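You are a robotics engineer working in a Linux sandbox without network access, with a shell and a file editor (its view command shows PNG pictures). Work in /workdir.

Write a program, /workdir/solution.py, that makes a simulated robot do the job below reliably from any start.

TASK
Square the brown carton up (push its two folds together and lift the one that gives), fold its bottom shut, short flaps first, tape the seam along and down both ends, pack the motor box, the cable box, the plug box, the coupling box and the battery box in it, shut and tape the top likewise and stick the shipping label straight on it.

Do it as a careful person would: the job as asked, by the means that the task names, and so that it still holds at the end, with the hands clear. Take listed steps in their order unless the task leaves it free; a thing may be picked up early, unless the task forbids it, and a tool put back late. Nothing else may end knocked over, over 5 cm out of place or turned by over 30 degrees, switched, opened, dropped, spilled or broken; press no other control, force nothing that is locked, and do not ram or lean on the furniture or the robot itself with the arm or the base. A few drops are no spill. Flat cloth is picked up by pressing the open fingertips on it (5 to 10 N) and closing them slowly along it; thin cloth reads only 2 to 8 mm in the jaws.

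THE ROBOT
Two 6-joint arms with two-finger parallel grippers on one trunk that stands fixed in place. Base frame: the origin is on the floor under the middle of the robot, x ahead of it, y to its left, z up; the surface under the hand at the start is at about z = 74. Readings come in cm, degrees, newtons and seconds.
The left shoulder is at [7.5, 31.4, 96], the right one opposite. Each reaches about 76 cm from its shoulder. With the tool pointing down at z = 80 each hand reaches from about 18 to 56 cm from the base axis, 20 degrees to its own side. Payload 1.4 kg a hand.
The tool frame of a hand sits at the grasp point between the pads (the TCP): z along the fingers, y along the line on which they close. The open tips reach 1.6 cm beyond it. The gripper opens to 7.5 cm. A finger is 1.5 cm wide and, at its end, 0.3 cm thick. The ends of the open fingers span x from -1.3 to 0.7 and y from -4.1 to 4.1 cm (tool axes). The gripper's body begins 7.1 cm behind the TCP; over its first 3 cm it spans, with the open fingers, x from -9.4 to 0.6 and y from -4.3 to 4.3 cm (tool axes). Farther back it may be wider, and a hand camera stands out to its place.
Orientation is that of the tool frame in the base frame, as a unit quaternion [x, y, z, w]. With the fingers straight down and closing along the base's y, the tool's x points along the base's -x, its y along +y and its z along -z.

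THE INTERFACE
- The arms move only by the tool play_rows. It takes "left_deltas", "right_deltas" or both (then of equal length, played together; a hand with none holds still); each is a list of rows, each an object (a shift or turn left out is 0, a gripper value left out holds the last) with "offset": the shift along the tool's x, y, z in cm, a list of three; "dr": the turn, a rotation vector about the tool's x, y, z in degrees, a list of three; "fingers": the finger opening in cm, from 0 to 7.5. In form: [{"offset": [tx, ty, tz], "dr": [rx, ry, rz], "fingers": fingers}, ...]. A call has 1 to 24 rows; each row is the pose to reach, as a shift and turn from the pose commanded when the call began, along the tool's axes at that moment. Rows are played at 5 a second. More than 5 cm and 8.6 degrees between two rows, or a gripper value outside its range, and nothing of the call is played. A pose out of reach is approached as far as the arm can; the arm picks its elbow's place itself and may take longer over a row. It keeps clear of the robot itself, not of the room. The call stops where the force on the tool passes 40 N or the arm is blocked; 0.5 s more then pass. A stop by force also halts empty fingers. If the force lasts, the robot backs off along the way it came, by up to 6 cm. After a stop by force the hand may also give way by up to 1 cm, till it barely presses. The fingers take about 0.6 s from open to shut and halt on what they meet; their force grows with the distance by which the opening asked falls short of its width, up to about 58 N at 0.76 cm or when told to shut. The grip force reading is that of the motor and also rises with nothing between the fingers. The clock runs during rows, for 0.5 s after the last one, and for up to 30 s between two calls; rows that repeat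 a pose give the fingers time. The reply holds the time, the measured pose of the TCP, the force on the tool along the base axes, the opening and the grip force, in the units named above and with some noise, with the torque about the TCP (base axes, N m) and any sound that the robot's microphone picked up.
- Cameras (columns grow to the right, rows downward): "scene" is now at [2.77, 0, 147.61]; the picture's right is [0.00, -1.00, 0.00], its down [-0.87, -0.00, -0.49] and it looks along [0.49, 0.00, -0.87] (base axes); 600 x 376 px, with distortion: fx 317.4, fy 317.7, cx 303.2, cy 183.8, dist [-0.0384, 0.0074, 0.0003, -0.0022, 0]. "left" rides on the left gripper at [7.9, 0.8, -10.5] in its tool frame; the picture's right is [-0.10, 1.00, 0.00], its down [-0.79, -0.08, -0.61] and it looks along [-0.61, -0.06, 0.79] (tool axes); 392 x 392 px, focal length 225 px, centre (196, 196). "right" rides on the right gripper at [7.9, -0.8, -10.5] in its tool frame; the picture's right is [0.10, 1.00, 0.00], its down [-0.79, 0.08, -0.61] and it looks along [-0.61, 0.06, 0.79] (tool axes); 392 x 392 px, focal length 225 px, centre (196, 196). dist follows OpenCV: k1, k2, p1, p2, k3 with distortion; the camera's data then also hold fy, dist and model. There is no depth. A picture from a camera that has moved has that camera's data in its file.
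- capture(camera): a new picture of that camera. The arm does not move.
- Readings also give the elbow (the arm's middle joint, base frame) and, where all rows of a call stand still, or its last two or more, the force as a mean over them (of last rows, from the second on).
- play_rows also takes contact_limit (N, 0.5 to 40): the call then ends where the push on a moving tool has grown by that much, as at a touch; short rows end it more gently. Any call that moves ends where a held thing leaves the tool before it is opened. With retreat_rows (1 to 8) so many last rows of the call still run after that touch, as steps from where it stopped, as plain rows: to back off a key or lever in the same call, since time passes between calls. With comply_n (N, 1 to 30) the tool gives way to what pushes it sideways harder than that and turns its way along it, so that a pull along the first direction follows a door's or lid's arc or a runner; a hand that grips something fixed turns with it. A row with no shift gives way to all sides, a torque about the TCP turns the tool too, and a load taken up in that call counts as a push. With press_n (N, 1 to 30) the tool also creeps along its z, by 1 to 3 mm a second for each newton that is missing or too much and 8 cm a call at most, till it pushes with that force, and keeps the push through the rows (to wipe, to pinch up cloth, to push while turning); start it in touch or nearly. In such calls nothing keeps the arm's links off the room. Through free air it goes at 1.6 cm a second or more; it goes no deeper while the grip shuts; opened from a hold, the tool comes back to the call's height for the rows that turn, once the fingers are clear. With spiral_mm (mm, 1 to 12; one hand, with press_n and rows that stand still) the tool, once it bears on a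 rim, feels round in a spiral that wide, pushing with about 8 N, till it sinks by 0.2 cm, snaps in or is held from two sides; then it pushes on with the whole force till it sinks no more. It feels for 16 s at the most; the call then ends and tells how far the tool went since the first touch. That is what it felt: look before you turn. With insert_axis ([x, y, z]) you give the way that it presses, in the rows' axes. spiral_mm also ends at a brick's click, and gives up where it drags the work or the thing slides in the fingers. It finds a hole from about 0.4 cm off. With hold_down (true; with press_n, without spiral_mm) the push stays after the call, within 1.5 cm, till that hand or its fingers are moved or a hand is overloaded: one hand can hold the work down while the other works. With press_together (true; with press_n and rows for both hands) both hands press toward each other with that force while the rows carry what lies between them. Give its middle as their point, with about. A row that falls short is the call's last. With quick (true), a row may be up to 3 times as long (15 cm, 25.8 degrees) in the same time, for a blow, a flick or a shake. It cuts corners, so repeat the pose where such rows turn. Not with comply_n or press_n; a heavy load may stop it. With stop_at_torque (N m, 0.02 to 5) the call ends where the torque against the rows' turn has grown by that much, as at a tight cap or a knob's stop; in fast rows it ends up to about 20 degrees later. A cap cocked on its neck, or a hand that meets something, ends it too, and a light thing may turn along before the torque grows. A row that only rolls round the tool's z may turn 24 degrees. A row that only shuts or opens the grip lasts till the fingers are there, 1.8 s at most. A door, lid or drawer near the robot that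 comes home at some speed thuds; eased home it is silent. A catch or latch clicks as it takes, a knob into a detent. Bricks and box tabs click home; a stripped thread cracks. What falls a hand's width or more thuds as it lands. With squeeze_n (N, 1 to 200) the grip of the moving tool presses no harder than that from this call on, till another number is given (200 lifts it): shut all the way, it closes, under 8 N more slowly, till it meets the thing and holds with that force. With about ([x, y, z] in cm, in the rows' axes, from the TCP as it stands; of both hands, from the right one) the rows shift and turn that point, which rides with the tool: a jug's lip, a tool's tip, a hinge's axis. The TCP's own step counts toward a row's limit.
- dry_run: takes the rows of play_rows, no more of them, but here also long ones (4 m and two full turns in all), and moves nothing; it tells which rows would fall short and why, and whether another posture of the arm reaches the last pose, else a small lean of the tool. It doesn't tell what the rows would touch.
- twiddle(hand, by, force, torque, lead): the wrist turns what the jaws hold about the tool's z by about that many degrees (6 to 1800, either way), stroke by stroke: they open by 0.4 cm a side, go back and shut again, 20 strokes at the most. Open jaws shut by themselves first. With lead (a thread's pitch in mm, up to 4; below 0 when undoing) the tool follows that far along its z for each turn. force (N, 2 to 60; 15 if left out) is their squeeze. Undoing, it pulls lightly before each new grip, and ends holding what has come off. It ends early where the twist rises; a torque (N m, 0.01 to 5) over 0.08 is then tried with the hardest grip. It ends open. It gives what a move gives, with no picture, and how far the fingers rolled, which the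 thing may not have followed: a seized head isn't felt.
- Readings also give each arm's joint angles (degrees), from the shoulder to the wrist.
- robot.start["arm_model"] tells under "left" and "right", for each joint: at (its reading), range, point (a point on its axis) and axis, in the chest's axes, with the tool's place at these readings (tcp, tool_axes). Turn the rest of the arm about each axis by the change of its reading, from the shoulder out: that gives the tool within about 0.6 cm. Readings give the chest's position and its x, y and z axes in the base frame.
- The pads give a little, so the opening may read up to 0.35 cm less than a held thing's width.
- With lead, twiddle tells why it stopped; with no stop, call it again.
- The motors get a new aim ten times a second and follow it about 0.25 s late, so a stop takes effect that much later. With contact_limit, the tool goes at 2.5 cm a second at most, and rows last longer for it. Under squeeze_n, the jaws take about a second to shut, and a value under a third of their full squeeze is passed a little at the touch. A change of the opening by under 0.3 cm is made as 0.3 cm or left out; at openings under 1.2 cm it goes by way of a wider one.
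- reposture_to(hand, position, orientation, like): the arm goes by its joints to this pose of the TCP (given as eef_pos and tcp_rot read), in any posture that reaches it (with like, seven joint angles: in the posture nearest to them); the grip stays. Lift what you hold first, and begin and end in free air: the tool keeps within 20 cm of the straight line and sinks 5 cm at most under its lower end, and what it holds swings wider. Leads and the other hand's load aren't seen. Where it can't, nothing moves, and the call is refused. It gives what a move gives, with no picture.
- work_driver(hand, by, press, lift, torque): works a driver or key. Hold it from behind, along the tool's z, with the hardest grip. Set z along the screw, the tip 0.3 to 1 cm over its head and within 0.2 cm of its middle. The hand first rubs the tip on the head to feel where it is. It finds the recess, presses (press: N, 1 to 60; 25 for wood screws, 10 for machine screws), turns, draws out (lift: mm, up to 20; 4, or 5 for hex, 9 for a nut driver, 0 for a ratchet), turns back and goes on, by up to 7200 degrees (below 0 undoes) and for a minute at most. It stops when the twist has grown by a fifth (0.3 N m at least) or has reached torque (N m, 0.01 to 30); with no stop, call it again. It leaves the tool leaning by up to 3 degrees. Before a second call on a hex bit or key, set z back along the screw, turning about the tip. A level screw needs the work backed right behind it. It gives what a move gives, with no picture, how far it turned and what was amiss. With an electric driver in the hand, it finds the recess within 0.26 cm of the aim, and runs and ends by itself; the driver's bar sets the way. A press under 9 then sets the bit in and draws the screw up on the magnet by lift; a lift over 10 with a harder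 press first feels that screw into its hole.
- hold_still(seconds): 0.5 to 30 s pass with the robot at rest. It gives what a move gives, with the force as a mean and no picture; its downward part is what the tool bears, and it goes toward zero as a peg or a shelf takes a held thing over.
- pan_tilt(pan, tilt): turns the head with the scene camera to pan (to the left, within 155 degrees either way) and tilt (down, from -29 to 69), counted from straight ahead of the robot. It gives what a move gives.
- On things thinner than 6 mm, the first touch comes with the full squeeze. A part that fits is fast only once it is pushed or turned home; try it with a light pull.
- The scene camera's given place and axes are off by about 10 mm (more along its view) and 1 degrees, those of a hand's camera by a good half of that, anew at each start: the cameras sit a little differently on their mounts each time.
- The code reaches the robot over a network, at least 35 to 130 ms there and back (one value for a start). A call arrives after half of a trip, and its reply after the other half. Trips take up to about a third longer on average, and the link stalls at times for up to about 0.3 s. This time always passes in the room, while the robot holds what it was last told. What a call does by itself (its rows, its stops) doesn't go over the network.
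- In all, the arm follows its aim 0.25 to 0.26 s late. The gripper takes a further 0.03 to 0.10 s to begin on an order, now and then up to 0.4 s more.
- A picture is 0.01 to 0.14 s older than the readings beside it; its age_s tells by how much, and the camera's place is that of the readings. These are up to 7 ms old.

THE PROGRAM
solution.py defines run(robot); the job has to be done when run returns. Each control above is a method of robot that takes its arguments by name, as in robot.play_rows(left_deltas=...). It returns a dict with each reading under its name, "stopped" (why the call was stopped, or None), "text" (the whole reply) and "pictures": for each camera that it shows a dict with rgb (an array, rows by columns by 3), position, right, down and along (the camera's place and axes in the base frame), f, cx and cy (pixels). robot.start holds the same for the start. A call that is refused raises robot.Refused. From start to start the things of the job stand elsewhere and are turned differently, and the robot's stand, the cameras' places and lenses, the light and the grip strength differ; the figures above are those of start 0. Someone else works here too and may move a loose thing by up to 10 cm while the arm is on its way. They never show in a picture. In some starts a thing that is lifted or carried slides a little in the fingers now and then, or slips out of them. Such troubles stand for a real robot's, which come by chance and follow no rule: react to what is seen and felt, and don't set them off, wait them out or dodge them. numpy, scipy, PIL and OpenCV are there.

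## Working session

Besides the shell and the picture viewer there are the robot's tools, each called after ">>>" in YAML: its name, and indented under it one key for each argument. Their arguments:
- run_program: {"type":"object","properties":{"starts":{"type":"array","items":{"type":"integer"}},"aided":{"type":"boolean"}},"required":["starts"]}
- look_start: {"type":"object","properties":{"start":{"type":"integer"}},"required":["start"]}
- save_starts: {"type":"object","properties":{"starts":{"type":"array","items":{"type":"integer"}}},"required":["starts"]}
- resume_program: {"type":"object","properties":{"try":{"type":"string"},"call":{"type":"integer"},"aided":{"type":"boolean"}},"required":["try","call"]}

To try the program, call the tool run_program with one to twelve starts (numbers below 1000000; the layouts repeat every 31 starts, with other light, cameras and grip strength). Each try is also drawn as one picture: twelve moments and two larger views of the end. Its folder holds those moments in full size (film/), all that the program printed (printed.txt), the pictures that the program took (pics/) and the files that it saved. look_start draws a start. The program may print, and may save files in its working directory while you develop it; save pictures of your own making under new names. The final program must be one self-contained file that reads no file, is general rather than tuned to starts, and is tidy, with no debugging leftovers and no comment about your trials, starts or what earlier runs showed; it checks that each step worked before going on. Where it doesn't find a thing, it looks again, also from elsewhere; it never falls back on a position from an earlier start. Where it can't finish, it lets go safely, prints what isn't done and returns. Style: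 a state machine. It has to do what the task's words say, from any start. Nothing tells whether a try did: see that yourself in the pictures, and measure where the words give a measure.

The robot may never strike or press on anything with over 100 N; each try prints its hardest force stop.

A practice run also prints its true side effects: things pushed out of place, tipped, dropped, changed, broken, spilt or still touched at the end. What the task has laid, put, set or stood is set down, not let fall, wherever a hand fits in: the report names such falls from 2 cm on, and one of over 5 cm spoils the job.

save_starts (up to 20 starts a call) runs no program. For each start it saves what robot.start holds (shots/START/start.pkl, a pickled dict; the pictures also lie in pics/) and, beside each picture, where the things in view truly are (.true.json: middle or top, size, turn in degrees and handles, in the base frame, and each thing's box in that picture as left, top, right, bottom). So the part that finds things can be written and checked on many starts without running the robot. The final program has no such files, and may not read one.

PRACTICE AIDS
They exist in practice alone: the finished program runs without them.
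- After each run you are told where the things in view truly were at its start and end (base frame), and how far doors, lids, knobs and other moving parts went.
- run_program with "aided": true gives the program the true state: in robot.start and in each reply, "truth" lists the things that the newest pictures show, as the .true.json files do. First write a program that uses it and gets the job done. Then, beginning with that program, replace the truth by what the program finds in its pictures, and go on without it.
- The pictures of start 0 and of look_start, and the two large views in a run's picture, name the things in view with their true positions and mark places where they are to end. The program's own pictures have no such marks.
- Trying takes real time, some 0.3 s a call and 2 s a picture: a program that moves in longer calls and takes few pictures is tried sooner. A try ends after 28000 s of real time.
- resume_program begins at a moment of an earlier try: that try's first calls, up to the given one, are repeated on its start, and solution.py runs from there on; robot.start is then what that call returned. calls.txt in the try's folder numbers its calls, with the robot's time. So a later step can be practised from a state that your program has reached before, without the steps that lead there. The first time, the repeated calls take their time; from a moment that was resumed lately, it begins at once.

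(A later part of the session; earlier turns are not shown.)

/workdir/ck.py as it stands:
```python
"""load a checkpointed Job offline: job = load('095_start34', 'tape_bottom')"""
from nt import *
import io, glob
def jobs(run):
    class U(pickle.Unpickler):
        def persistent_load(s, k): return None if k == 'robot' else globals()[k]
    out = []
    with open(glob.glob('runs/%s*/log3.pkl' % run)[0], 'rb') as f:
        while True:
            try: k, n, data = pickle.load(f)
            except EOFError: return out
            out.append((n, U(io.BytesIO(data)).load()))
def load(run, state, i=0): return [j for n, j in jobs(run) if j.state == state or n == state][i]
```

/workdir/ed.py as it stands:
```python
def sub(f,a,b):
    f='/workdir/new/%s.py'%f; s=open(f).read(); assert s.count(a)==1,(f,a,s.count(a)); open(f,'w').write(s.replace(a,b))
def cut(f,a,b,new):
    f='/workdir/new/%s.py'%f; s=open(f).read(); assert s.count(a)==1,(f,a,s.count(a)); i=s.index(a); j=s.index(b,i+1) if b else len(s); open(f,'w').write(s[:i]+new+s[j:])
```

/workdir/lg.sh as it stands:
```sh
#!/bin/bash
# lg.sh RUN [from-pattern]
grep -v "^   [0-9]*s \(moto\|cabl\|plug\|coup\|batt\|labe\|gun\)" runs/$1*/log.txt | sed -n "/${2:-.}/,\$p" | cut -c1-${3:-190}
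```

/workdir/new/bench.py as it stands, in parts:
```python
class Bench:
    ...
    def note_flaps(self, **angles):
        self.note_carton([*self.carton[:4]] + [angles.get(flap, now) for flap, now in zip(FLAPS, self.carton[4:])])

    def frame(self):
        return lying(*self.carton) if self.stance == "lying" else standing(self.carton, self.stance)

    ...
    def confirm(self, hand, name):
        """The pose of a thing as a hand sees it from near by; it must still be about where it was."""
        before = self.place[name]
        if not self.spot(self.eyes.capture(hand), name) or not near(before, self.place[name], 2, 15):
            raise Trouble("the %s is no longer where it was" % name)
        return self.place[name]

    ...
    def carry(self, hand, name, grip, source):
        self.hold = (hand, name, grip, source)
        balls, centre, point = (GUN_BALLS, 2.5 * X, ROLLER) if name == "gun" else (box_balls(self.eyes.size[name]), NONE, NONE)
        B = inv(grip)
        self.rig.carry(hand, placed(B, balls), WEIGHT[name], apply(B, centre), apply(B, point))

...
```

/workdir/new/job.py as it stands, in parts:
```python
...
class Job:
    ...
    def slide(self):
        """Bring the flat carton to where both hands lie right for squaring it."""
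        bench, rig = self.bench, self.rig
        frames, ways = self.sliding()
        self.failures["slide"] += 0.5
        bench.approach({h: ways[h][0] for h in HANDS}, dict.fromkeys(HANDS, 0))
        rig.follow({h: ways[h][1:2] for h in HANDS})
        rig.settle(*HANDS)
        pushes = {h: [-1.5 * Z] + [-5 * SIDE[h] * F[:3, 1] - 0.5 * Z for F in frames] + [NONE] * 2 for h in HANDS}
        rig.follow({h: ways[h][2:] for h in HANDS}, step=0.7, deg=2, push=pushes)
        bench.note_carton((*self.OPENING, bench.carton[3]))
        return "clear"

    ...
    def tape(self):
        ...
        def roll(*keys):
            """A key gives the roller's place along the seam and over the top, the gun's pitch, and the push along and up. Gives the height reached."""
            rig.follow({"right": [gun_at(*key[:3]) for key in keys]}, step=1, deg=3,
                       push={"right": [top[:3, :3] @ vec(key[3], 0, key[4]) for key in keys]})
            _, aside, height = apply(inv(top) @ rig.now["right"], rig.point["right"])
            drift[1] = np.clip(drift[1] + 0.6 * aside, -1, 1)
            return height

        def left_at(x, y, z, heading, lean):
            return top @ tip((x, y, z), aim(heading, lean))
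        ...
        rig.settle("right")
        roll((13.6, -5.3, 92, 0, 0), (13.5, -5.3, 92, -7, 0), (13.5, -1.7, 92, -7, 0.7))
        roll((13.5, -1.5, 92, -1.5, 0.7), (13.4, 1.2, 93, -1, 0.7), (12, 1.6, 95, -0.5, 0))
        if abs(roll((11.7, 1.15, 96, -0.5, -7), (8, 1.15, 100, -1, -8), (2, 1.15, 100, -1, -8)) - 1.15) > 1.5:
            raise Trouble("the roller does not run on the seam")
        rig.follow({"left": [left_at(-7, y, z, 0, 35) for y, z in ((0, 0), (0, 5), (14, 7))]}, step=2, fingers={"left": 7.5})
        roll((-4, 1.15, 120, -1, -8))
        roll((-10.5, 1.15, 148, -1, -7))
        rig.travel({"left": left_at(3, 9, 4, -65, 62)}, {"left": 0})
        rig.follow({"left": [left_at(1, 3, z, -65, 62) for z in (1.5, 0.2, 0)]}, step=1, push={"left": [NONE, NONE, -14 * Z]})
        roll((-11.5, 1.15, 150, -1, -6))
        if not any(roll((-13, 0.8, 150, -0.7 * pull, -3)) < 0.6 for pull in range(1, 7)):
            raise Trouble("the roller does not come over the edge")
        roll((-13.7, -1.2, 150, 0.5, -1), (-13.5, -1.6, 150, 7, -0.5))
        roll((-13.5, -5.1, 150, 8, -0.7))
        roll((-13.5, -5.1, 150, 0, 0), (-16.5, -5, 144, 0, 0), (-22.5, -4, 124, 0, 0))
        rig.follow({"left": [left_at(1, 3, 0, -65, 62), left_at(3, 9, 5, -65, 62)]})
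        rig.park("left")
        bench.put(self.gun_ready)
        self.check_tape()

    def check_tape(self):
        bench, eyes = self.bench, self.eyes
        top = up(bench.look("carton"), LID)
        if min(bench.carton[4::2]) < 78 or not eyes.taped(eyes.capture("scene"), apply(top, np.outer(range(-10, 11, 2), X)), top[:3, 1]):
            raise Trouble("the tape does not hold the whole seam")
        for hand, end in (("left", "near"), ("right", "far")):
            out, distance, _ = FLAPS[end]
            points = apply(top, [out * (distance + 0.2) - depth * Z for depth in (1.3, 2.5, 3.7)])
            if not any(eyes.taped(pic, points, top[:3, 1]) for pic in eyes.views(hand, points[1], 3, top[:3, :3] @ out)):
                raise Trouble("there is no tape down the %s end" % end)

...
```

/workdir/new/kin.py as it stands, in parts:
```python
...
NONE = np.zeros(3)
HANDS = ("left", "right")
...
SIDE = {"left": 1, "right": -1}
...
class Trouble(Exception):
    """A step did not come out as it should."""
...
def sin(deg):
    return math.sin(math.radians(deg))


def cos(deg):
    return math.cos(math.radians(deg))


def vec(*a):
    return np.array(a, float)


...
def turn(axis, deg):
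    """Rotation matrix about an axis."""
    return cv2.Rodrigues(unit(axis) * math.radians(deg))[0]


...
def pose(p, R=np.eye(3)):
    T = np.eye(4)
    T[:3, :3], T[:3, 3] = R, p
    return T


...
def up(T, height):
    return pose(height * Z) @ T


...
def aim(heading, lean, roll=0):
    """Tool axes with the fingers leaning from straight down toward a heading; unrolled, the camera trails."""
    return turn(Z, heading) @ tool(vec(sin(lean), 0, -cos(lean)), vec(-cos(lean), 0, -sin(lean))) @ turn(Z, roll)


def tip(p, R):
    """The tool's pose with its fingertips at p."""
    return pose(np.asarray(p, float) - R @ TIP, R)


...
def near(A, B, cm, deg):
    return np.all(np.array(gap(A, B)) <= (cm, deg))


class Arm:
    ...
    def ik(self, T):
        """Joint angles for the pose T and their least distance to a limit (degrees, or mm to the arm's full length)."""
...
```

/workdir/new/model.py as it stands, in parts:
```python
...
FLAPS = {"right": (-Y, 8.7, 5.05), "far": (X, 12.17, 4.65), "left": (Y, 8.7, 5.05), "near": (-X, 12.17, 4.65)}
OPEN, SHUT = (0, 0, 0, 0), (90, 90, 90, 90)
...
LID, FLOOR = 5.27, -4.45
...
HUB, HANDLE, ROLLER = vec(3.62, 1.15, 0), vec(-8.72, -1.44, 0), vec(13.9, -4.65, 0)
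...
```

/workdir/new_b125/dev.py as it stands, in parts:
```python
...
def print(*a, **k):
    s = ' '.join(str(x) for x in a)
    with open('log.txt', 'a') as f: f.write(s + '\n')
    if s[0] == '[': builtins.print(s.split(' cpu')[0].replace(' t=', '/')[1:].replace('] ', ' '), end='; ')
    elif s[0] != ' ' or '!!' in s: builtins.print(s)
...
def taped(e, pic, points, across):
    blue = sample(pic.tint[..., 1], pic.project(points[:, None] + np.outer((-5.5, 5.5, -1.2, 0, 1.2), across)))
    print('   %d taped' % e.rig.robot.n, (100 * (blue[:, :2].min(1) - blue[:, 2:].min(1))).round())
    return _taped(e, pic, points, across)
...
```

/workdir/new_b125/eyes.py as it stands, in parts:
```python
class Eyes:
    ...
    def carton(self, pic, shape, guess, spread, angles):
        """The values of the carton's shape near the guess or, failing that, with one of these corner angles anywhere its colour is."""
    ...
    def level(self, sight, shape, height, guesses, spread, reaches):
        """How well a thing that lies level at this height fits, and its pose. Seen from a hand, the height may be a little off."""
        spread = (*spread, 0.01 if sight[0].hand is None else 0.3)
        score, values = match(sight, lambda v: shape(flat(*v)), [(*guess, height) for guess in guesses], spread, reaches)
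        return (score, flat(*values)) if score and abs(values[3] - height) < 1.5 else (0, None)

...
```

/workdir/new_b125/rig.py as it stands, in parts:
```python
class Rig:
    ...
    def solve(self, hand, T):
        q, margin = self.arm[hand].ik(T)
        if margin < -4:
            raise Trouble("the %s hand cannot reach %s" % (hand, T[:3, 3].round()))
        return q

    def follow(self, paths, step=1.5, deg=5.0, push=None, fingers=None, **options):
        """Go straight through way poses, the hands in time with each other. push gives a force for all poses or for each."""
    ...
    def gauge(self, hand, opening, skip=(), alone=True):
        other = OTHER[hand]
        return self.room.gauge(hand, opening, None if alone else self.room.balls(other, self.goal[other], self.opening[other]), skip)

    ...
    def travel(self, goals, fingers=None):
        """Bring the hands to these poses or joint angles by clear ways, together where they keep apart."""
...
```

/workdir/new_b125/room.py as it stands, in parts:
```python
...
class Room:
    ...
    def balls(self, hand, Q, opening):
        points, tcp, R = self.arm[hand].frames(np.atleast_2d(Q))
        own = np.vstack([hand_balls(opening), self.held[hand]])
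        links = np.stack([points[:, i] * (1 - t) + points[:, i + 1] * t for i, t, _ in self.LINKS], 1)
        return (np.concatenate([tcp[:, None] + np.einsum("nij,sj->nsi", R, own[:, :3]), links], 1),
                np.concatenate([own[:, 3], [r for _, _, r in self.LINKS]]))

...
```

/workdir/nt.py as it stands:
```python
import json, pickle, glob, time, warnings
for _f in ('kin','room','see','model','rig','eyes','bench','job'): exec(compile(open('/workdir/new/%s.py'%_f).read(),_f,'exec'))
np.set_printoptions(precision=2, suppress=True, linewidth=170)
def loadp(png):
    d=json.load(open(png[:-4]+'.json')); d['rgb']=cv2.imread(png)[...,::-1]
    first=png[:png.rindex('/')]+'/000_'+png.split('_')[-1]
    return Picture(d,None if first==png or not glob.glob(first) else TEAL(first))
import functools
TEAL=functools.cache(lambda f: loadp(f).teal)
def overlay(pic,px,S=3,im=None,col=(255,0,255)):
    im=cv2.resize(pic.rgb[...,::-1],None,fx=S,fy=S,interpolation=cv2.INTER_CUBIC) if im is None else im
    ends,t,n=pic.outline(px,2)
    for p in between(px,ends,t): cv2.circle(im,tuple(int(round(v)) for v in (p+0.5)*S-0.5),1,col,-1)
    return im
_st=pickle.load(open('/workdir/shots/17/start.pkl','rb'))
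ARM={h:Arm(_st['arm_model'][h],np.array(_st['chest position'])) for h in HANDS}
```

```bash
cd /workdir && cat new/see.py && sed -n 1,125p new/room.py
```

```text
CORNERS = np.array([(x, y, z) for x in (-1, 1) for y in (-1, 1) for z in (-1, 1)], float)
COLOURS = {  # log red/green and log blue/green, less those of the table
    "table": [(0, 0)], "grey": [(0.34, 0)], "brown": [(0.52, -0.3)], "tape": [(0.7, -0.62)],
    "orange": [(0.9, -0.75), (0.9, -1.1)], "yellow": [(0.42, -0.8), (0.5, -1.3)],
    "green": [(-0.2, -0.32), (0.02, -0.24)], "blue": [(-0.2, 0.5), (0.05, 0.33)], "red": [(1.15, -0.08)]}


def corners(blocks):
    """The eight corners of each block."""
    T = np.array([T for T, _ in blocks])
    return np.einsum("bij,bkj->bki", T[:, :3, :3], CORNERS * np.array([half for _, half in blocks])[:, None]) + T[:, None, :3, 3]


def sample(image, px):
    px = np.asarray(px, np.float32)
    return cv2.remap(image, px.reshape(len(px), -1, 2), None, cv2.INTER_LINEAR).reshape(px.shape[:-1] + image.shape[2:])


def between(px, ends, t):
    """Points part of the way between pairs of projected corners."""
    px = px.reshape(-1, 2)
    return px[ends[:, 0]] * (1 - t[:, None]) + px[ends[:, 1]] * t[:, None]


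def commonest_teal(tints):
    """The least red of the colours that are common among these."""
    counts, reds, blues = np.histogram2d(*tints.T, bins=60, range=((-0.9, 0.3), (-0.6, 0.6)))
    counts = cv2.GaussianBlur(counts, (0, 0), 1)
    i, j = np.argwhere((counts == cv2.dilate(counts, np.ones((7, 7)))) & (counts > 0.12 * counts.max()))[0]
    return vec(reds[i], blues[j]) + 0.01


class Picture:
    """A picture without its lens's distortion, its pixels sorted by colour, and the camera's pose T."""

    def __init__(self, pic, teal=None):
        """teal is the table's colour as this camera shows it; if it is not given, the table must fill much of the picture."""
        u, _, vt = np.linalg.svd(np.column_stack([pic["right"], pic["down"], pic["along"]]))
        self.T, self.hand = pose(pic["position"], u @ vt), None
        self.f = vec(pic["f"], pic.get("fy", pic["f"]))
        self.c = vec(pic["cx"], pic["cy"]) - 0.5
        K = np.array([[self.f[0], 0, self.c[0]], [0, self.f[1], self.c[1]], [0, 0, 1]])
        self.rgb = cv2.undistort(np.ascontiguousarray(pic["rgb"]), K, np.array(pic.get("dist", np.zeros(5)), float))
        smooth = cv2.GaussianBlur(self.rgb.astype(np.float32), (0, 0), 0.6) + 4
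        tint = np.log(smooth[..., ::2] / smooth[..., 1:2])
        table = (np.abs(tint - (commonest_teal(tint[smooth[..., 1] > 50]) if teal is None else teal[:2])).max(-1) < 0.08) & (smooth[..., 1] > 50)
        self.teal = np.median(np.dstack([tint, smooth[..., 1]])[table], 0) if teal is None or table.mean() > 0.05 else teal
        self.tint, self.light = tint - self.teal[:2], smooth[..., 1] / self.teal[2]
        self.look = np.dstack([self.tint, 0.15 * np.minimum(self.light, 1.8)])
        unlike = np.array([np.min([((self.tint - np.float32(t)) ** 2).sum(-1) for t in tints], 0) for tints in COLOURS.values()])
        for d, nearest in zip(unlike, unlike == unlike.min(0)):  # a thin fringe of mixed colour goes to what lies beside it
            d += 10 - 10 * cv2.dilate(cv2.erode(nearest.astype(np.uint8), np.ones((3, 3))), np.ones((7, 7)))
        lit = smooth.max(-1) > 0.17 * self.teal[2]
        self.colour = {name: nearest & lit for name, nearest in zip(COLOURS, unlike == unlike.min(0))}
        self.colour["white"] = self.colour["grey"] & (self.light > 0.85)
        self.colour["dark"] = self.colour["grey"] & (self.light < 0.7) | ~lit
        self.colour["paper"] = self.colour["white"] & (self.light > 0.7 * cv2.dilate(self.light, np.ones((41, 41))))
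        self.masks = {}

    def mask(self, colours):
        """The pixels of any of these colours; with "not" before them, all others."""
        if colours not in self.masks:
            names = colours.split()
            self.masks[colours] = (np.any([self.colour[name] for name in names if name != "not"], 0) != ("not" in names)).astype(np.float32)
        return self.masks[colours]

    def patches(self, colours, least=12):
        """The pixels of each patch of these colours, the largest first."""
        mask = cv2.morphologyEx(self.mask(colours).astype(np.uint8), cv2.MORPH_OPEN, np.ones((2, 2), np.uint8), anchor=(0, 0))
        _, labels, stats, _ = cv2.connectedComponentsWithStats(cv2.morphologyEx(mask, cv2.MORPH_CLOSE, np.ones((3, 3), np.uint8)))
        return [np.argwhere(labels == i)[:, ::-1] for i in 1 + np.argsort(-stats[1:, 4])[:16] if stats[i, 4] >= least]

    def project(self, p, T=None):
        """Pixels of points; NaN for those that are not before the camera."""
        q = apply(inv(self.T if T is None else T), p)
        return q[..., :2] / np.where(q[..., 2:] > 1, q[..., 2:], np.nan) * self.f + self.c

    def on_level(self, px, z):
        xy = (np.asarray(px, float) - self.c) / self.f
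        d = np.concatenate([xy, np.ones(xy.shape[:-1] + (1,))], -1) @ self.T[:3, :3].T
        return self.T[:3, 3] + d * ((z - self.T[2, 3]) / d[..., 2:])

    def outline(self, px, spacing=2.5):
        """Points on the outline of projected blocks: the two corners that each lies between, how far along, and its normal."""
        ends, lines = [], []
        for b in np.flatnonzero(np.isfinite(px).all((1, 2))):
            hull = 8 * b + cv2.convexHull(px[b].astype(np.float32), returnPoints=False).ravel()
            ends.append(np.column_stack([hull, np.roll(hull, -1)]))
        if not ends:
            return np.zeros((0, 2), int), np.zeros(0), np.zeros((0, 2))
        starts = np.cumsum([0] + [len(e) for e in ends[:-1]])
        ends, px = np.vstack(ends), px.reshape(-1, 2)
        a, d = px[ends[:, 0]], px[ends[:, 1]] - px[ends[:, 0]]
        length = np.linalg.norm(d, axis=1)
        normal = d[:, ::-1] * (1, -1) / (length[:, None] + 1e-9)
        count = np.minimum(length / spacing + 0.4, 200).astype(int)
        i = np.repeat(np.arange(len(ends)), count)
        t = (np.arange(len(i)) - (np.cumsum(count) - count)[i] + 0.5) / count[i]
        at = a[i] + d[i] * t[:, None]
        outside = np.maximum.reduceat((at + 0.3 * normal[i]) @ normal.T - (a * normal).sum(1), starts, 1).min(1) > 0
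        keep = outside & (at > 3).all(1) & (at < vec(*self.rgb.shape[1::-1]) - 4).all(1)
        return ends[i[keep]], t[keep], normal[i[keep]]

    def edges(self, px, colours, ground, reach):
        """Look across the outline, up to reach pixels either way, for where the colours give way to those of the ground.

        Gives the outline's points for which such an edge is seen, and how far along its normal each edge lies."""
        ends, t, normal = self.outline(px)
        if not len(t):
            return ends, t, normal, t
        at = between(px, ends, t)
        steps = np.arange(-reach - 3, reach + 3.1, 0.5)
        line = at[:, None] + normal[:, None] * steps[:, None]
        own, other = (sample(self.mask(c), line) for c in (colours, ground))
        total = np.cumsum(own - other, 1)
        best = 6 + np.argmax((total - 0.002 * np.abs(steps))[:, 6:-6], 1)
        rows, near = np.arange(len(t))[:, None], best[:, None] + np.arange(-5, 7)
        seen = (own[rows, near[:, :5]].mean(1) > 0.6) & (other[rows, near[:, -3:]].mean(1) > 0.5)
        tint = sample(self.look, line[rows, near])
        inner, outer = tint[:, :2].mean(1, keepdims=True), tint[:, -2:].mean(1, keepdims=True)
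        share = ((tint - outer) * (inner - outer)).sum(-1) / (((inner - outer) ** 2).sum(-1) + 1e-6)
        shift = steps[near[:, 0]] - 0.25 + 0.5 * share.clip(0, 1).sum(1)
        return ends[seen], t[seen], normal[seen], ((at * normal).sum(1) + shift)[seen]


def misfit(px, edges):
    """By how many pixels the projected blocks' outline misses each edge."""
    ends, t, normal, level = edges
    return np.nan_to_num((between(px, ends, t) * normal).sum(1) - level)


def fit(draw, sights, guess, spread, reaches, noise=1):
    """The values for which outlines lie best on the edges seen, and the misfits in each sight.

    draw(values) gives projected blocks for each sight, which is a picture, the thing's colours and the ground's.
    The values keep to the guess within about their spread where the pictures, good to noise pixels, don't tell."""
    guess, spread = vec(*guess), vec(*spread)
    x = guess
    for reach in reaches:
        edges = [pic.edges(px, colours, ground, reach) for px, (pic, colours, ground) in zip(draw(x), sights)]

        def errors(x):
            return np.concatenate([misfit(px, e) for px, e in zip(draw(x), edges)])
        r = errors(x)
        J = np.column_stack([(errors(x + d) - r) * 1e3 for d in np.diag(spread) * 1e-3])
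        step = np.zeros(len(x))
        for scale in (0.5, 0.3, 0.2):
            w = 1 / (1 + ((r + J @ step) / max(scale * reach, 0.5)) ** 2) / max(noise, reach / 3) ** 2
            step = -np.linalg.solve(J.T * w @ J + np.eye(len(x)), J.T * w @ r + (x - guess) / spread)
        x = x + step * spread
    return x, [misfit(px, e) for px, e in zip(draw(x), edges)]


def agreement(sight, px):
    """The share of the blocks' outline, as far as nothing hides it, along which the picture shows an edge."""
    pic, colours, ground = sight
    ends, t, normal = pic.outline(px)
    if len(t) < 8:
        return 0.0
    beside = between(px, ends, t) + 2 * normal
    open_to_view = (sample(pic.mask(colours) + pic.mask(ground), beside) > 0.5).sum()
    size = np.ptp(between(px, ends, t), axis=0).max()
    misses = misfit(px, pic.edges(px, colours, ground, 3)) / min(0.9 + size / 120, 2.5)
    return np.exp(-misses ** 2).sum() / max(open_to_view, 0.5 * len(t))


def match(sight, shape, guesses, spread, reaches):
    """How well shape(values) fits the picture at best, from any of the guesses, and those values."""
    def draw(values):
        return [sight[0].project(corners(shape(values)))]
    best = (0.0, None)
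    for guess in guesses:
        values = fit(draw, [sight], guess, spread, reaches)[0]
        best = max(best, (agreement(sight, draw(values)[0]), values), key=first)
    return best


def block(T, size):
    """A box in space, as the pose of its middle and half its size."""
    return T, np.asarray(size, float) / 2


def distances(points, blocks):
    """The distance from each point to each block, below 0 inside."""
    T = np.array([T for T, _ in blocks])
    axes, middles = T[:, :3, :3].transpose(2, 1, 0), np.einsum("bi,bij->jb", T[:, :3, 3], T[:, :3, :3])
    p = np.reshape(points, (-1, 3))
    x, y, z = (np.abs(p @ axes[i] - middles[i]) - np.array([half[i] for _, half in blocks]) for i in range(3))
    outside = np.sqrt(np.maximum(x, 0) ** 2 + np.maximum(y, 0) ** 2 + np.maximum(z, 0) ** 2)
    return (outside + np.minimum(np.maximum(np.maximum(x, y), z), 0)).reshape(*np.shape(points)[:-1], -1)


def leeway(balls, blocks):
    """The least gap between balls (x, y, z, radius) and blocks."""
    return (distances(balls[:, :3], blocks) - balls[:, 3:]).min()


def placed(T, balls, swell=0.0):
    return np.column_stack([apply(T, balls[:, :3]), balls[:, 3] + swell])


def hand_balls(opening):
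    """Balls (x, y, z, radius; tool axes) that cover the fingers, the gripper's body and the camera."""
    w = opening / 2
    fingers = [(-0.3, w + 0.1, 1.1, 0.55), (-0.6, w + 0.3, -0.2, 0.9), (-1.5, w + 0.4, -2.2, 1.4), (-3.0, w + 0.2, -4.9, 2.2),
               (-1.7, 2.0, -9.1, 2.7), (-7.1, 2.0, -9.1, 2.7)]
    return np.array([(x, s * y, z, r) for x, y, z, r in fingers for s in (1, -1)]
                    + [(-4.4, 0, -12.5, 3.3), (-4.4, 0, -16.6, 3.8), (3.2, 0, -12.3, 1.8), (8.1, 0, -11.2, 2.7)])


class Room:
    """What the arms must keep clear of, as blocks, and ways around it."""
    LINKS = [(0, 0.45, 4.5), (0, 0.7, 4.5), (0, 0.95, 5.5), (1, 0.2, 6.0), (1, 0.45, 5.0), (1, 0.7, 4.5), (1, 1.0, 4.5), (2, 0.5, 3.5),
             (3, 0.5, 3.3), (3, 1.0, 3.7)]
    WEIGHT = vec(1, 1, 0.8, 0.45, 0.4, 0.25)
    MARGIN = 4.0

    def __init__(self, arms):
        self.arm = arms
        self.things = {"table": [block(pose((60, 0, TABLE - 10)), (200, 240, 20))],
                       "trunk": [block(pose((4, 0, 82)), (26, 86, 14)), block(pose((-5, 0, 120)), (10, 10, 70))]}
        self.held = {h: np.zeros((0, 4)) for h in HANDS}
        self.random = np.random.default_rng(0)

    def balls(self, hand, Q, opening):
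        points, tcp, R = self.arm[hand].frames(np.atleast_2d(Q))
        own = np.vstack([hand_balls(opening), self.held[hand]])
        links = np.stack([points[:, i] * (1 - t) + points[:, i + 1] * t for i, t, _ in self.LINKS], 1)
        return (np.concatenate([tcp[:, None] + np.einsum("nij,sj->nsi", R, own[:, :3]), links], 1),
                np.concatenate([own[:, 3], [r for _, _, r in self.LINKS]]))

    def blocks(self, skip=()):
        return [b for name, parts in self.things.items() if name not in skip for b in parts]

    def gauge(self, hand, opening, other=None, skip=()):
        """A function that gives, for many sets of angles, the gap from each ball to each thing and to the arm's own upper part.

        other holds the balls of the other arm."""
        blocks, links = self.blocks(skip), len(self.LINKS)

        def gaps(Q):
            centres, radii = self.balls(hand, Q, opening)
            upper = np.concatenate([centres[:, -links:2 - links], np.tile(self.arm[hand].base, (len(centres), 1, 1))], 1)
            own = np.linalg.norm(centres[:, :, None] - upper[:, None], axis=-1).min(-1, keepdims=True) - 7.5
            own[:, -links:] = 99
            d = np.concatenate([distances(centres, blocks), own], -1)
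            if other is not None:
                apart = np.linalg.norm(centres[:, :, None] - other[0][:, None], axis=-1) - other[1]
                d = np.concatenate([d, apart.min(-1, keepdims=True)], -1)
            return d - radii[:, None]
        return gaps

    def line(self, a, b, step=2.0):
        return np.linspace(a, b, 2 + int(np.abs((b - a) * self.WEIGHT).sum() / step))

    def way(self, hand, begin, end, gaps):
        """Corners of a clear way between two sets of angles; only near its ends may it be as close as they are."""
        arm = self.arm[hand]
        ends = np.array([begin, end])
        near = gaps(ends)
        for margin in (self.MARGIN, 2.5, 1.2):
            def clear(a, b):
                Q = self.line(a, b)
                far = np.abs((Q[:, None] - ends) * self.WEIGHT).sum(-1)[..., None, None]
                return (gaps(Q) >= np.minimum((near - 0.4 + 0.05 * far).min(1), margin)).all()
            path = [begin, end] if clear(begin, end) else self.search(arm, begin, end, clear)
            if path:
                return self.shorten(path, clear)
        raise Trouble("no clear way for the %s arm" % hand)

    def search(self, arm, begin, end, clear):
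        """Grow a tree of clear steps from either end till they meet."""
        trees = [[[begin]], [[end]]]
        low, high = np.maximum(arm.lo + 6, (-90, -50, 20, -90, 20, -120)), np.minimum(arm.hi - 6, (90, 70, 160, 90, 160, 120))

        def nearest(tree, q):
            return tree[int(np.argmin(np.abs((np.array([p[-1] for p in tree]) - q) * self.WEIGHT).sum(1)))]
        for i in range(1500):
            own, other = trees[i % 2], trees[1 - i % 2]
            if i % 4 < 2:
                aim = self.random.uniform(low, high)
            else:
                aim = np.clip(own[self.random.integers(len(own))][-1] + self.random.normal(0, 8, 6) / self.WEIGHT, arm.lo + 3, arm.hi - 3)
            branch = nearest(own, aim)
            q = branch[-1] + (aim - branch[-1]) * min(1, 35 / np.abs((aim - branch[-1]) * self.WEIGHT).sum())
            if clear(branch[-1], q):
                own.append(branch + [q])
                rest = nearest(other, q)
                if clear(q, rest[-1]):
                    path = own[-1] + rest[::-1]
                    return path[::-1] if i % 2 else path
        return None

    def shorten(self, path, clear):
        for _ in range(60 if len(path) > 2 else 0):
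            s, t = np.sort(self.random.uniform(-0.3, len(path) - 0.7, 2).clip(0, len(path) - 1 - 1e-9))
            a, b = (path[int(u)] + (path[int(u) + 1] - path[int(u)]) * (u % 1) for u in (s, t))
            if int(s) != int(t) and clear(a, b):
                path = path[:int(s) + 1] + [a, b] + path[int(t) + 1:]
        return path
```

```bash
cd /workdir && ./lg.sh 130_start46 tape_bottom 200 | head -50; ls runs/130_start46/pics | tail -30; cat sight.py | head -50
```

```text
[257 t=448] tape_bottom cpu27
   259s carton [ 45  -2 -32  91  55  94  58  92]  q0.73
   260s carton [ 45  -2 -32  91  55  94  59  92]  q0.71
   264H gun(49 -52 35)e(-0.4 -0.2 0.0 -0) q0.90
   278 held gun [-0.1 -0.   0.4] [ 0.1 -1.6 -0.1] q0.89
   309s carton [ 46  -3 -31  91  90  91  68  90]  q0.71
Could not tape the bottom: the tape does not hold the whole seam.
[314 t=557] tape_bottom cpu30
230_scene.json
230_scene.png
232_scene.json
232_scene.png
247_scene.json
247_scene.png
249_scene.json
249_scene.png
253_scene.json
253_scene.png
262_scene.json
262_scene.png
267_scene.json
267_scene.png
277_scene.json
277_scene.png
282_scene.json
282_scene.png
289_scene.json
289_scene.png
290_scene.json
290_scene.png
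294_right.json
294_right.png
308_scene.json
308_scene.png
309_right.json
309_right.png
342_scene.json
342_scene.png
"""python3 sight.py RUN call[:name] ... -> view/a.png with the estimate overlaid"""
from nt import *
import sys
def records(path):
    out=[]
    with open(path,'rb') as f:
        while True:
            try: out.append(pickle.load(f))
            except EOFError: return out
def get(run,n,name=None):
    d=glob.glob('/workdir/runs/%s*'%run)[0]
    R=[r for r in records(d+'/sights.pkl') if r[0]==n and name in (None,r[1])]
    calls=[l.split() for l in open(d+'/calls.txt')]
    caps=[int(c[0]) for c in calls if len(c)>3 and c[3]=='capture']
    fs=sorted(f for f in glob.glob(d+'/pics/*.png') if not f.split('/')[-1].startswith('000'))
    pic=loadp(fs[caps.index(n)-len(caps)]); 
    if R: pic.T=R[-1][3]
    return pic,R
def shapes(r,name):
    _,_,ok,T,stance,carton,place=r[:7]
    if name=='carton': return lying_blocks(carton) if stance=='lying' else standing_blocks(carton,stance)
    if name not in place: return []
    P=place[name]
    return red_parts(P) if name=='gun' else [block(P,LABEL)] if name=='label' else [block(P,BOXES[name][0])]
PAL={'table':(120,120,0),'grey':(200,200,200),'brown':(60,100,150),'tape':(90,180,230),'orange':(0,120,255),'yellow':(0,255,255),'green':(0,200,0),'blue':(255,0,0),'red':(0,0,255),'dark':(40,40,40)}
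def classes(pic):
    im=np.zeros(pic.rgb.shape,np.uint8)
    for k,c in PAL.items(): im[pic.colour[k]]=c
    return im
if __name__=='__main__':
    ims=[]
    for a in sys.argv[2:]:
        if a[0]=='-': continue
        n,_,name=a.partition(':'); pic,R=get(sys.argv[1],int(n),name or None)
        S=2; im=cv2.resize(pic.rgb[...,::-1],None,fx=S,fy=S,interpolation=cv2.INTER_CUBIC)
        for r in R:
            b=shapes(r,r[1])
            if b: overlay(pic,pic.project(corners(b)),S,im,(255,0,255) if r[2] else (0,0,255))
        out=[im]+([cv2.resize(classes(pic),None,fx=S,fy=S,interpolation=0)] if '-c' in sys.argv else [])
        for im in out: ims.append(cv2.resize(im[:,224:976] if im.shape[1]>800 else im,(600,600),interpolation=cv2.INTER_AREA))
    k=2 if len(ims) in (2,4) else min(3,len(ims))
    while len(ims)%k: ims.append(ims[0]*0)
    cv2.imwrite('view/a.png',np.vstack([np.hstack(ims[i:i+k]) for i in range(0,len(ims),k)]))
```

```bash
cd /workdir && ./lg.sh 130_start41 tape_bottom 200 | head -40; ./lg.sh 130_start42 tape_bottom 200 | head -24;  ./lg.sh 130_start45 tape_bottom 200 | head -24
```

```text
[318 t=553] tape_bottom cpu27
   320s carton [ 45  -3 -34  90  55  94  55  87]  q0.76
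   321s carton [ 45  -2 -34  90  55  95  55  87]  q0.76
   324H gun(40 -49 35)e(-0.5 -0.4 0.0 1) q0.87
   336 held gun [-0.   0.1  0.2] [ 0.2 -4.  -0. ] q0.86
Could not tape the bottom: the left hand cannot reach [53.  5. 97.].
[366 t=650] tape_bottom cpu30
   367s carton [ 45  -3 -34  91  90  91  90  90]  q0.71
   368 taped [56. 58. 60. 62. 62. 61. 65. 63. 64. 63. 64.]
   371 taped [2. 1. 3.]
   374 taped [-0. -2.  0.]
   378 taped [-0.  0. -1.]
   381s carton [ 45  -3 -34  91  90  92  90  90]  q0.71
   382s carton [ 45  -3 -34  91  90  93  90  90]  q0.71
   387H gun(40 -49 35)e(-0.4 -0.4 0.0 1) q0.89
   401 held gun [-0.   0.1  0.6] [0.  1.8 0.4] q0.86
Could not tape the bottom: the left hand cannot reach [53.  5. 97.].
[430 t=767] tape_bottom cpu34
[341 t=600] tape_bottom cpu28
   343s carton [ 45  -2 -36  90  53  97  50  85]  q0.82
   344s carton [ 45  -2 -36  90  53  94  50  85]  q0.82
   349H gun(46 -52 34)e(-0.1 -0.2 0.0 0) q0.86
   363 held gun [ 0.1 -0.1  0.3] [ 0.1 -1.3 -0.4] q0.91
   !! call 381 short {'right': (array([ 87.,  10.,   0., 111., -17., 131., -33.]), array([ 21.4,  16.8, 106. ]))}
Could not tape the bottom: a move was cut short (right hand out of reach, approached as far as the arm can: row 11 (row 11: the arm would meet the other arm; short by 0.5 cm and 2.0 degrees)).
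   !! call 383 short {'left': (array([ 20.,  41.,   0.,  70.,  47.,  29., -69.]), array([48.4,  0.7, 94.4]))}
[408 t=731] tape_bottom cpu31
   409s carton [ 45  -3 -35  90  90  91  90  90]  q0.80
   410 taped [52. 52. 53. 57. 58. 60. 61. 61. 61. 64. 61.]
   413 taped [66. 69. 71.]
   417 taped [-11.  16.  16.]
   420 taped [11. 14. 16.]
   424 taped [19. 20. 22.]
[425 t=762] turn_upright cpu33
   427s carton [ 45  -3 -35  90  90  93  90  90]  q0.80
   446s carton [ 42   1 -33  91   1   1   3   2]  q0.80
[447 t=816] pack cpu36
   448s carton [ 42   1 -33  92   1   1   3   2]  q0.81
   453H moto(40 44 22)e(-0.3 -0.2 -0.1 -0) q1.00
   466 held motor [-0.3  0.  -0.1] [-0.1 -0.3 -0.6] q0.80
[476 t=858] pack cpu37
   478s carton [ 42   1 -33  92   1   1   3   1]  q0.81
[240 t=444] tape_bottom cpu22
   242s carton [ 45  -2 -34  90  54  96  52  88]  q0.77
   243s carton [ 45  -2 -34  90  54  96  51  88]  q0.77
   248H gun(40 -46 36)e(-0.1 -0.3 0.0 1) q0.88
   258s carton [ 45  -2 -34  90  53  96  52  88] e[-0.6  0.1 -0.1] 1 tilt0 th91 bb50 fb52 lb91 rb91 q0.74
   259 held gun [ 0.3 -0.2 -0.1] [ 0.2 -4.5 -0.2] q0.91
   !! call 277 short {'right': (array([ 87.,  11.,   0., 108., -11., 133., -31.]), array([ 21.5,  16.7, 106.3]))}
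Could not tape the bottom: a move was cut short (right hand out of reach, approached as far as the arm can: row 11 (row 11: the arm would meet the other arm; short by 0.4 cm and 1.0 degrees)).
   !! call 279 short {'left': (array([ 22.,  40.,   0.,  72.,  42.,  32., -66.]), array([49. ,  0.2, 94.2]))}
[304 t=568] tape_bottom cpu26
   305s carton [ 47  -4 -32  90  89  90  92  90]  q0.78
   306 taped [54. 54. 56. 59. 58. 57. 56. 56. 56. 55. 57.]
   309 taped [67. 65. 64.]
   313 taped [24. 24. 24.]
[314 t=583] turn_upright cpu28
   317s carton [ 47  -4 -32  90  89  91  92  90]  q0.78
   337s carton [ 42   1 -35  92   4   3   3   2]  q0.83
[338 t=640] pack cpu30
   339s carton [ 42   1 -35  92   4   2   3   2]  q0.83
   341H moto(32 41 29)e(-0.9 -0.1 -0.0 1) q1.00
   350 held motor [ 0.1 -0.   0.2] [-0.1  1.3 -0.5] q0.82
[360 t=674] pack cpu31
   362s carton [ 42   1 -35  92   4   3   3   2]  q0.82
   364H cabl(57 45 14)e(-0.7 0.1 -1.0 -0) q0.86
```

```bash
cd /workdir && python3 sight.py 130_start46 309:carton -c && cat > a_.py <<'E'
from ck import *
j=load('130_start41','tape_bottom')
rig=j.rig
top=up(j.bench.frame(),LID)
print(j.bench.carton, top[:3,3])
for p in [(3,9,4),(3,9,5),(1,3,1.5),(1,3,0),(0,7,4),(-1,7,4),(-1,3,0),(1,6,3)]:
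    print(p,[ (h,l,round(rig.arm['left'].ik(top@tip(p,aim(h,l)))[1],1)) for h,l in ((-65,62),(-55,62),(-65,55),(-55,55),(-45,60))], rig.arm['left'].ik(top@tip(p,aim(-65,62)))[0].round())
print(rig.arm['left'].lo,rig.arm['left'].hi)
E
python3 a_.py
```

```text
[ 45.13  -2.29 -34.09  89.49  54.    95.79  54.    87.03] [45.13 -2.29 92.82]
(3, 9, 4) [(-65, 62, np.float64(-10.2)), (-55, 62, np.float64(31.5)), (-65, 55, np.float64(-18.2)), (-55, 55, np.float64(18.3)), (-45, 60, np.float64(39.4))] [ 14.  67.  14.  89.  28. -79.]
(3, 9, 5) [(-65, 62, np.float64(-14.2)), (-55, 62, np.float64(30.1)), (-65, 55, np.float64(-22.4)), (-55, 55, np.float64(13.9)), (-45, 60, np.float64(39.4))] [ 14.  66.  14.  90.  28. -79.]
(1, 3, 1.5) [(-65, 62, np.float64(29.7)), (-55, 62, np.float64(34.8)), (-65, 55, np.float64(25.9)), (-55, 55, np.float64(41.2)), (-45, 60, np.float64(43.9))] [ 20.  44.  63.  52.  30. -67.]
(1, 3, 0) [(-65, 62, np.float64(29.7)), (-55, 62, np.float64(34.8)), (-65, 55, np.float64(29.3)), (-55, 55, np.float64(41.2)), (-45, 60, np.float64(43.9))] [ 20.  45.  66.  49.  30. -67.]
(0, 7, 4) [(-65, 62, np.float64(15.6)), (-55, 62, np.float64(32.1)), (-65, 55, np.float64(10.0)), (-55, 55, np.float64(33.7)), (-45, 60, np.float64(40.2))] [ 15.  48.  50.  70.  29. -77.]
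(-1, 7, 4) [(-65, 62, np.float64(17.1)), (-55, 62, np.float64(31.9)), (-65, 55, np.float64(12.4)), (-55, 55, np.float64(34.8)), (-45, 60, np.float64(40.0))] [ 15.  45.  55.  69.  29. -77.]
(-1, 3, 0) [(-65, 62, np.float64(29.5)), (-55, 62, np.float64(34.5)), (-65, 55, np.float64(32.4)), (-55, 55, np.float64(41.0)), (-45, 60, np.float64(43.5))] [ 20.  40.  74.  47.  30. -68.]
(1, 6, 3) [(-65, 62, np.float64(20.0)), (-55, 62, np.float64(32.8)), (-65, 55, np.float64(13.5)), (-55, 55, np.float64(36.9)), (-45, 60, np.float64(41.3))] [ 17.  49.  51.  66.  29. -74.]
[-148.27  -87.62    1.16  -90.19    0.34 -116.77] [172.73 118.38 174.16  85.81 176.34 119.23]
```

View /workdir/view/a.png

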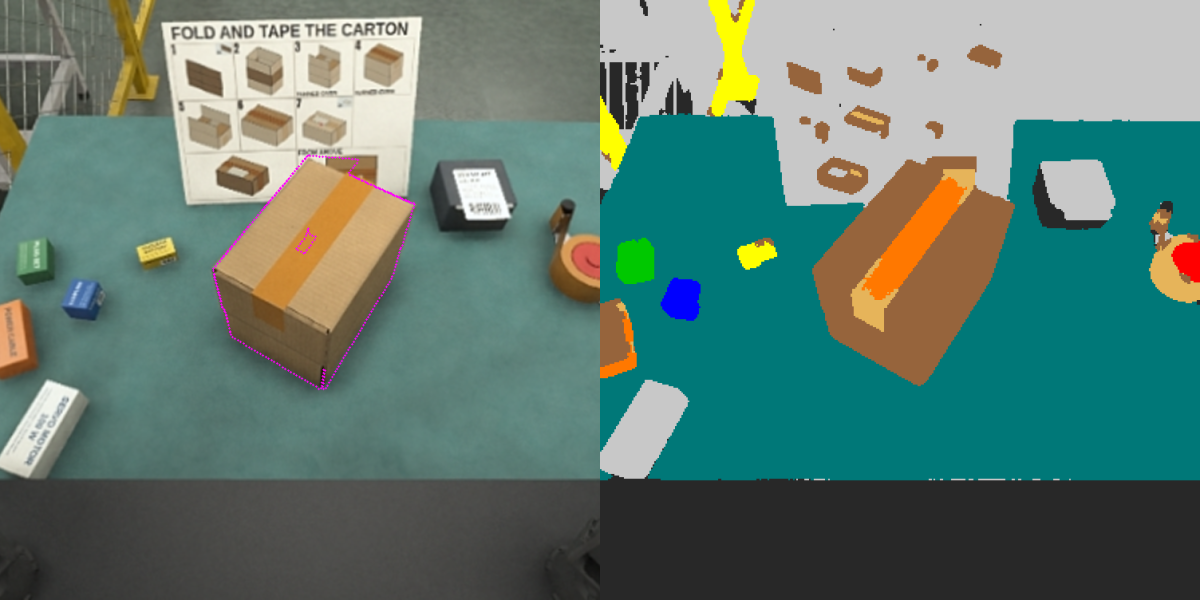

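```bash
cd /workdir && cat > a_.py <<'E'
from ck import *
for run in ('130_start42','130_start45','130_start44','130_start46'):
    j=load(run,'tape_bottom')
    rig=j.rig
    top=up(j.bench.frame(),LID)
    def gun_at(x,z,pitch,y=0,yaw=0):
        R = turn(Z,yaw)@np.column_stack([vec(-cos(pitch), 0, -sin(pitch)), vec(sin(pitch), 0, -cos(pitch)), -Y])
        return top @ pose(vec(x, y, z) - R @ ROLLER, R) @ j.TAPING_GRIP
    ql=rig.solve('left',top@tip((1,3,0),aim(-65,62)))
    rig.carry('right')
    print(run,j.bench.carton[:3])
    for k in [(-13.5,-5.1,150),(-16.5,-5,144),(-22.5,-4,124),(-22,-4,130),(-22,-4,124,-3),(-21.5,-4,124,-4,8),(-22.5,-4,124,0,10),(-22.5,-4,124,0,-10),(-22.5,-4,115),(-22.5,-4,135)]:
        q,m=rig.arm['right'].ik(gun_at(*k))
        g=rig.room.gauge('right',2,rig.room.balls('left',ql,0))(q[None])[0]
        print('  ',k,q.round(),round(m),'apart %.1f ball %d'%(g[:,-1].min(),g[:,-1].argmin()),'trunk %.1f'%g[:,1:3].min(), gun_at(*k)[:3,3])
E
python3 a_.py
```

```text
130_start42 [ 44.94  -2.24 -35.9 ]
   (-13.5, -5.1, 150) [ 87.  18. 123. -40. 136. -53.] 44 apart 5.2 ball 10 trunk 2.9 [22.74 15.27 99.94]
   (-16.5, -5, 144) [ 89.  16. 118. -32. 136. -46.] 43 apart 4.3 ball 6 trunk 2.2 [ 21.41  16.23 101.52]
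   (-22.5, -4, 124) [ 87.   8. 110. -12. 130. -24.] 50 apart 2.9 ball 2 trunk 3.3 [ 21.    16.53 106.28]
   (-22, -4, 130) [ 89.  11. 110. -15. 134. -30.] 46 apart 2.8 ball 0 trunk 2.1 [ 19.96  17.28 105.35]
   (-22, -4, 124, -3) [ 89.   2. 116. -12. 132. -24.] 48 apart 5.3 ball 0 trunk 2.3 [ 19.64  13.8  106.28]
   (-21.5, -4, 124, -4, 8) [ 87.  -6. 125. -14. 123. -27.] 49 apart 7.2 ball 0 trunk 2.8 [ 18.74  11.85 106.28]
   (-22.5, -4, 124, 0, 10) [ 85.   2. 118. -15. 118. -28.] 56 apart 3.8 ball 0 trunk 4.1 [ 20.11  15.45 106.28]
   (-22.5, -4, 124, 0, -10) [ 87.  15. 101.  -6. 140. -20.] 39 apart 1.5 ball 4 trunk 2.8 [ 22.05  17.43 106.28]
   (-22.5, -4, 115) [ 81.   3. 112.  -9. 122. -17.] 57 apart 3.9 ball 1 trunk 5.9 [ 23.29  14.87 107.3 ]
   (-22.5, -4, 135) [ 92.  15. 108. -18. 138. -34.] 42 apart 1.9 ball 2 trunk 0.5 [ 18.42  18.39 104.45]
130_start45 [ 45.11  -2.2  -33.63]
   (-13.5, -5.1, 150) [ 88.  16. 125. -41. 134. -54.] 44 apart 7.1 ball 10 trunk 3.0 [22.22 14.42 99.94]
   (-16.5, -5, 144) [ 89.  14. 121. -33. 134. -46.] 44 apart 6.2 ball 6 trunk 2.2 [ 20.86  15.32 101.52]
   (-22.5, -4, 124) [ 87.   6. 113. -13. 128. -25.] 50 apart 4.8 ball 2 trunk 3.3 [ 20.44  15.61 106.28]
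   (-22, -4, 130) [ 90.   9. 113. -16. 132. -30.] 46 apart 4.8 ball 2 trunk 2.0 [ 19.37  16.31 105.35]
   (-22, -4, 124, -3) [ 89.  -0. 119. -13. 130. -24.] 48 apart 7.2 ball 0 trunk 2.3 [ 19.19  12.83 106.28]
   (-21.5, -4, 124, -4, 8) [ 88.  -8. 127. -14. 121. -27.] 47 apart 9.1 ball 0 trunk 3.3 [ 18.37  10.84 106.28]
   (-22.5, -4, 124, 0, 10) [ 85.  -0. 120. -16. 116. -29.] 54 apart 5.7 ball 0 trunk 4.1 [ 19.6   14.49 106.28]
   (-22.5, -4, 124, 0, -10) [ 88.  13. 104.  -8. 139. -20.] 39 apart 3.3 ball 6 trunk 2.7 [ 21.45  16.55 106.28]
   (-22.5, -4, 115) [ 81.   1. 114.  -9. 120. -18.] 58 apart 5.3 ball 1 trunk 5.9 [ 22.79  14.04 107.3 ]
   (-22.5, -4, 135) [ 93.  13. 111. -19. 136. -35.] 42 apart 3.6 ball 2 trunk 0.3 [ 17.78  17.37 104.45]
130_start44 [ 44.88  -2.04 -31.79]
   (-13.5, -5.1, 150) [ 88.  13. 131. -44. 132. -54.] 45 apart 8.2 ball 6 trunk 2.5 [21.47 13.83 99.94]
   (-16.5, -5, 144) [ 89.  11. 126. -35. 133. -47.] 47 apart 7.1 ball 6 trunk 1.8 [ 20.08  14.69 101.52]
   (-22.5, -4, 124) [ 87.   2. 118. -15. 126. -26.] 53 apart 5.4 ball 0 trunk 2.9 [ 19.65  14.96 106.28]
   (-22, -4, 130) [ 90.   5. 118. -18. 130. -31.] 49 apart 5.3 ball 0 trunk 1.5 [ 18.56  15.63 105.35]
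   (-22, -4, 124, -3) [ 89.  -4. 124. -14. 128. -25.] 51 apart 8.0 ball 0 trunk 1.9 [ 18.49  12.15 106.28]
   (-21.5, -4, 124, -4, 8) [ 87. -12. 131. -15. 119. -28.] 44 apart 10.0 ball 0 trunk 3.4 [ 17.73  10.13 106.28]
   (-22.5, -4, 124, 0, 10) [ 85.  -4. 125. -17. 114. -29.] 51 apart 6.5 ball 0 trunk 3.7 [ 18.85  13.82 106.28]
   (-22.5, -4, 124, 0, -10) [ 88.   9. 109. -10. 137. -21.] 43 apart 4.3 ball 4 trunk 2.3 [ 20.63  15.94 106.28]
   (-22.5, -4, 115) [ 81.  -2. 119. -11. 118. -18.] 57 apart 6.0 ball 1 trunk 5.5 [ 22.05  13.47 107.3 ]
   (-22.5, -4, 135) [ 93.   9. 117. -21. 135. -35.] 45 apart 4.2 ball 0 trunk -0.2 [ 16.94  16.64 104.45]
130_start46 [ 44.95  -2.18 -32.37]
   (-13.5, -5.1, 150) [ 90.  16. 127. -43. 135. -53.] 42 apart 7.6 ball 10 trunk 2.9 [21.7  13.93 99.94]
   (-16.5, -5, 144) [ 91.  13. 123. -34. 135. -46.] 41 apart 6.8 ball 6 trunk 2.1 [ 20.32  14.81 101.52]
   (-22.5, -4, 124) [ 89.   5. 115. -14. 129. -25.] 48 apart 5.0 ball 0 trunk 3.2 [ 19.89  15.08 106.28]
   (-22, -4, 130) [ 92.   8. 115. -17. 133. -30.] 44 apart 4.9 ball 0 trunk 1.9 [ 18.81  15.77 105.35]
   (-22, -4, 124, -3) [ 91.  -1. 121. -14. 131. -24.] 46 apart 7.5 ball 0 trunk 2.3 [ 18.7   12.28 106.28]
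   (-21.5, -4, 124, -4, 8) [ 90.  -9. 129. -15. 122. -27.] 47 apart 9.5 ball 0 trunk 3.6 [ 17.93  10.27 106.28]
   (-22.5, -4, 124, 0, 10) [ 87.  -2. 122. -17. 117. -28.] 53 apart 6.0 ball 0 trunk 4.1 [ 19.08  13.95 106.28]
   (-22.5, -4, 124, 0, -10) [ 90.  12. 106.  -9. 139. -20.] 37 apart 3.7 ball 4 trunk 2.8 [ 20.89  16.05 106.28]
   (-22.5, -4, 115) [ 83.  -0. 116. -10. 121. -17.] 55 apart 5.2 ball 1 trunk 5.9 [ 22.28  13.57 107.3 ]
   (-22.5, -4, 135) [ 95.  12. 113. -20. 137. -35.] 40 apart 4.2 ball 0 trunk 0.2 [ 17.2   16.78 104.45]
```

```bash
cd /workdir && cat > e_.py <<'E'
from ed import *
sub('job','''pushes = {h: [-1.5 * Z] + [-5 * SIDE[h] * F[:3, 1] - 0.5 * Z for F in frames] + [NONE] * 2 for h in HANDS}''',
 '''pushes = {h: [-3 * Z] + [-5 * SIDE[h] * F[:3, 1] - 2.5 * Z for F in frames] + [NONE] * 2 for h in HANDS}''')
sub('job','''rig.travel({"left": left_at(3, 9, 4, -65, 62)}, {"left": 0})''','''rig.travel({"left": left_at(0.5, 7, 4, -62, 62)}, {"left": 0})''')
sub('job','''        roll((-13.5, -5.1, 150, 0, 0), (-16.5, -5, 144, 0, 0), (-22.5, -4, 124, 0, 0))
        rig.follow({"left": [left_at(1, 3, 0, -65, 62), left_at(3, 9, 5, -65, 62)]})
''','''        roll((-13.5, -5.1, 150, 0, 0), (-16.5, -5, 144, 0, 0))
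        rig.follow({"right": [pose(-3 * top[:3, 1]) @ gun_at(-22.3, -4, 121)]}, step=1, deg=3)
        rig.follow({"left": [left_at(1, 3, 0, -65, 62), left_at(0.5, 7, 5, -62, 62)]})
''')
sub('job','''        if min(bench.carton[4::2]) < 78 or not eyes.taped(''','''        if not eyes.taped(''')
sub('job','''            raise Trouble("the tape does not hold the whole seam")
''','''            raise Trouble("the tape does not cover the whole seam")
        bench.note_flaps(**dict(zip(FLAPS, SHUT)))
''')
sub('bench','not near(before, self.place[name], 2, 15)','not near(before, self.place[name], 3, 15)')
sub('eyes','abs(values[3] - height) < 1.5','abs(values[3] - height) < 2.2')
E
python3 e_.py; grep -n "def near" -A6 new/kin.py; cat mvs.py | head -30
```

```text
125:def near(A, B, cm, deg):
126-    return np.all(np.array(gap(A, B)) <= (cm, deg))
127-
128-
129-class Arm:
130-    """Closed-form kinematics of one arm, measured from the robot's own arm model.
131-
import mv,sys
from nt import *
M=mv.load(sys.argv[1]); a,b=int(sys.argv[2]),int(sys.argv[3]); hs=sys.argv[4] if len(sys.argv)>4 else 'lr'
np.set_printoptions(precision=1)
for x in M:
    if a<=x['n']<=b and x['h'][0] in hs:
        T=ARM[x['h']].fk(x['angles'])
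        print(' '.join(('%s %s %d tip%s lag%s push%s F%s q%s lead%s'%(x['n'],x['h'][0],len(x['rows']),apply(T,TIP),x['lag'],x['push'].round().astype(int),np.round(x['F']).astype(int),x['goal'].round().astype(int),(x['rows'][-1]-x['motors']).round().astype(int))).replace('[ ','[').split()))
```

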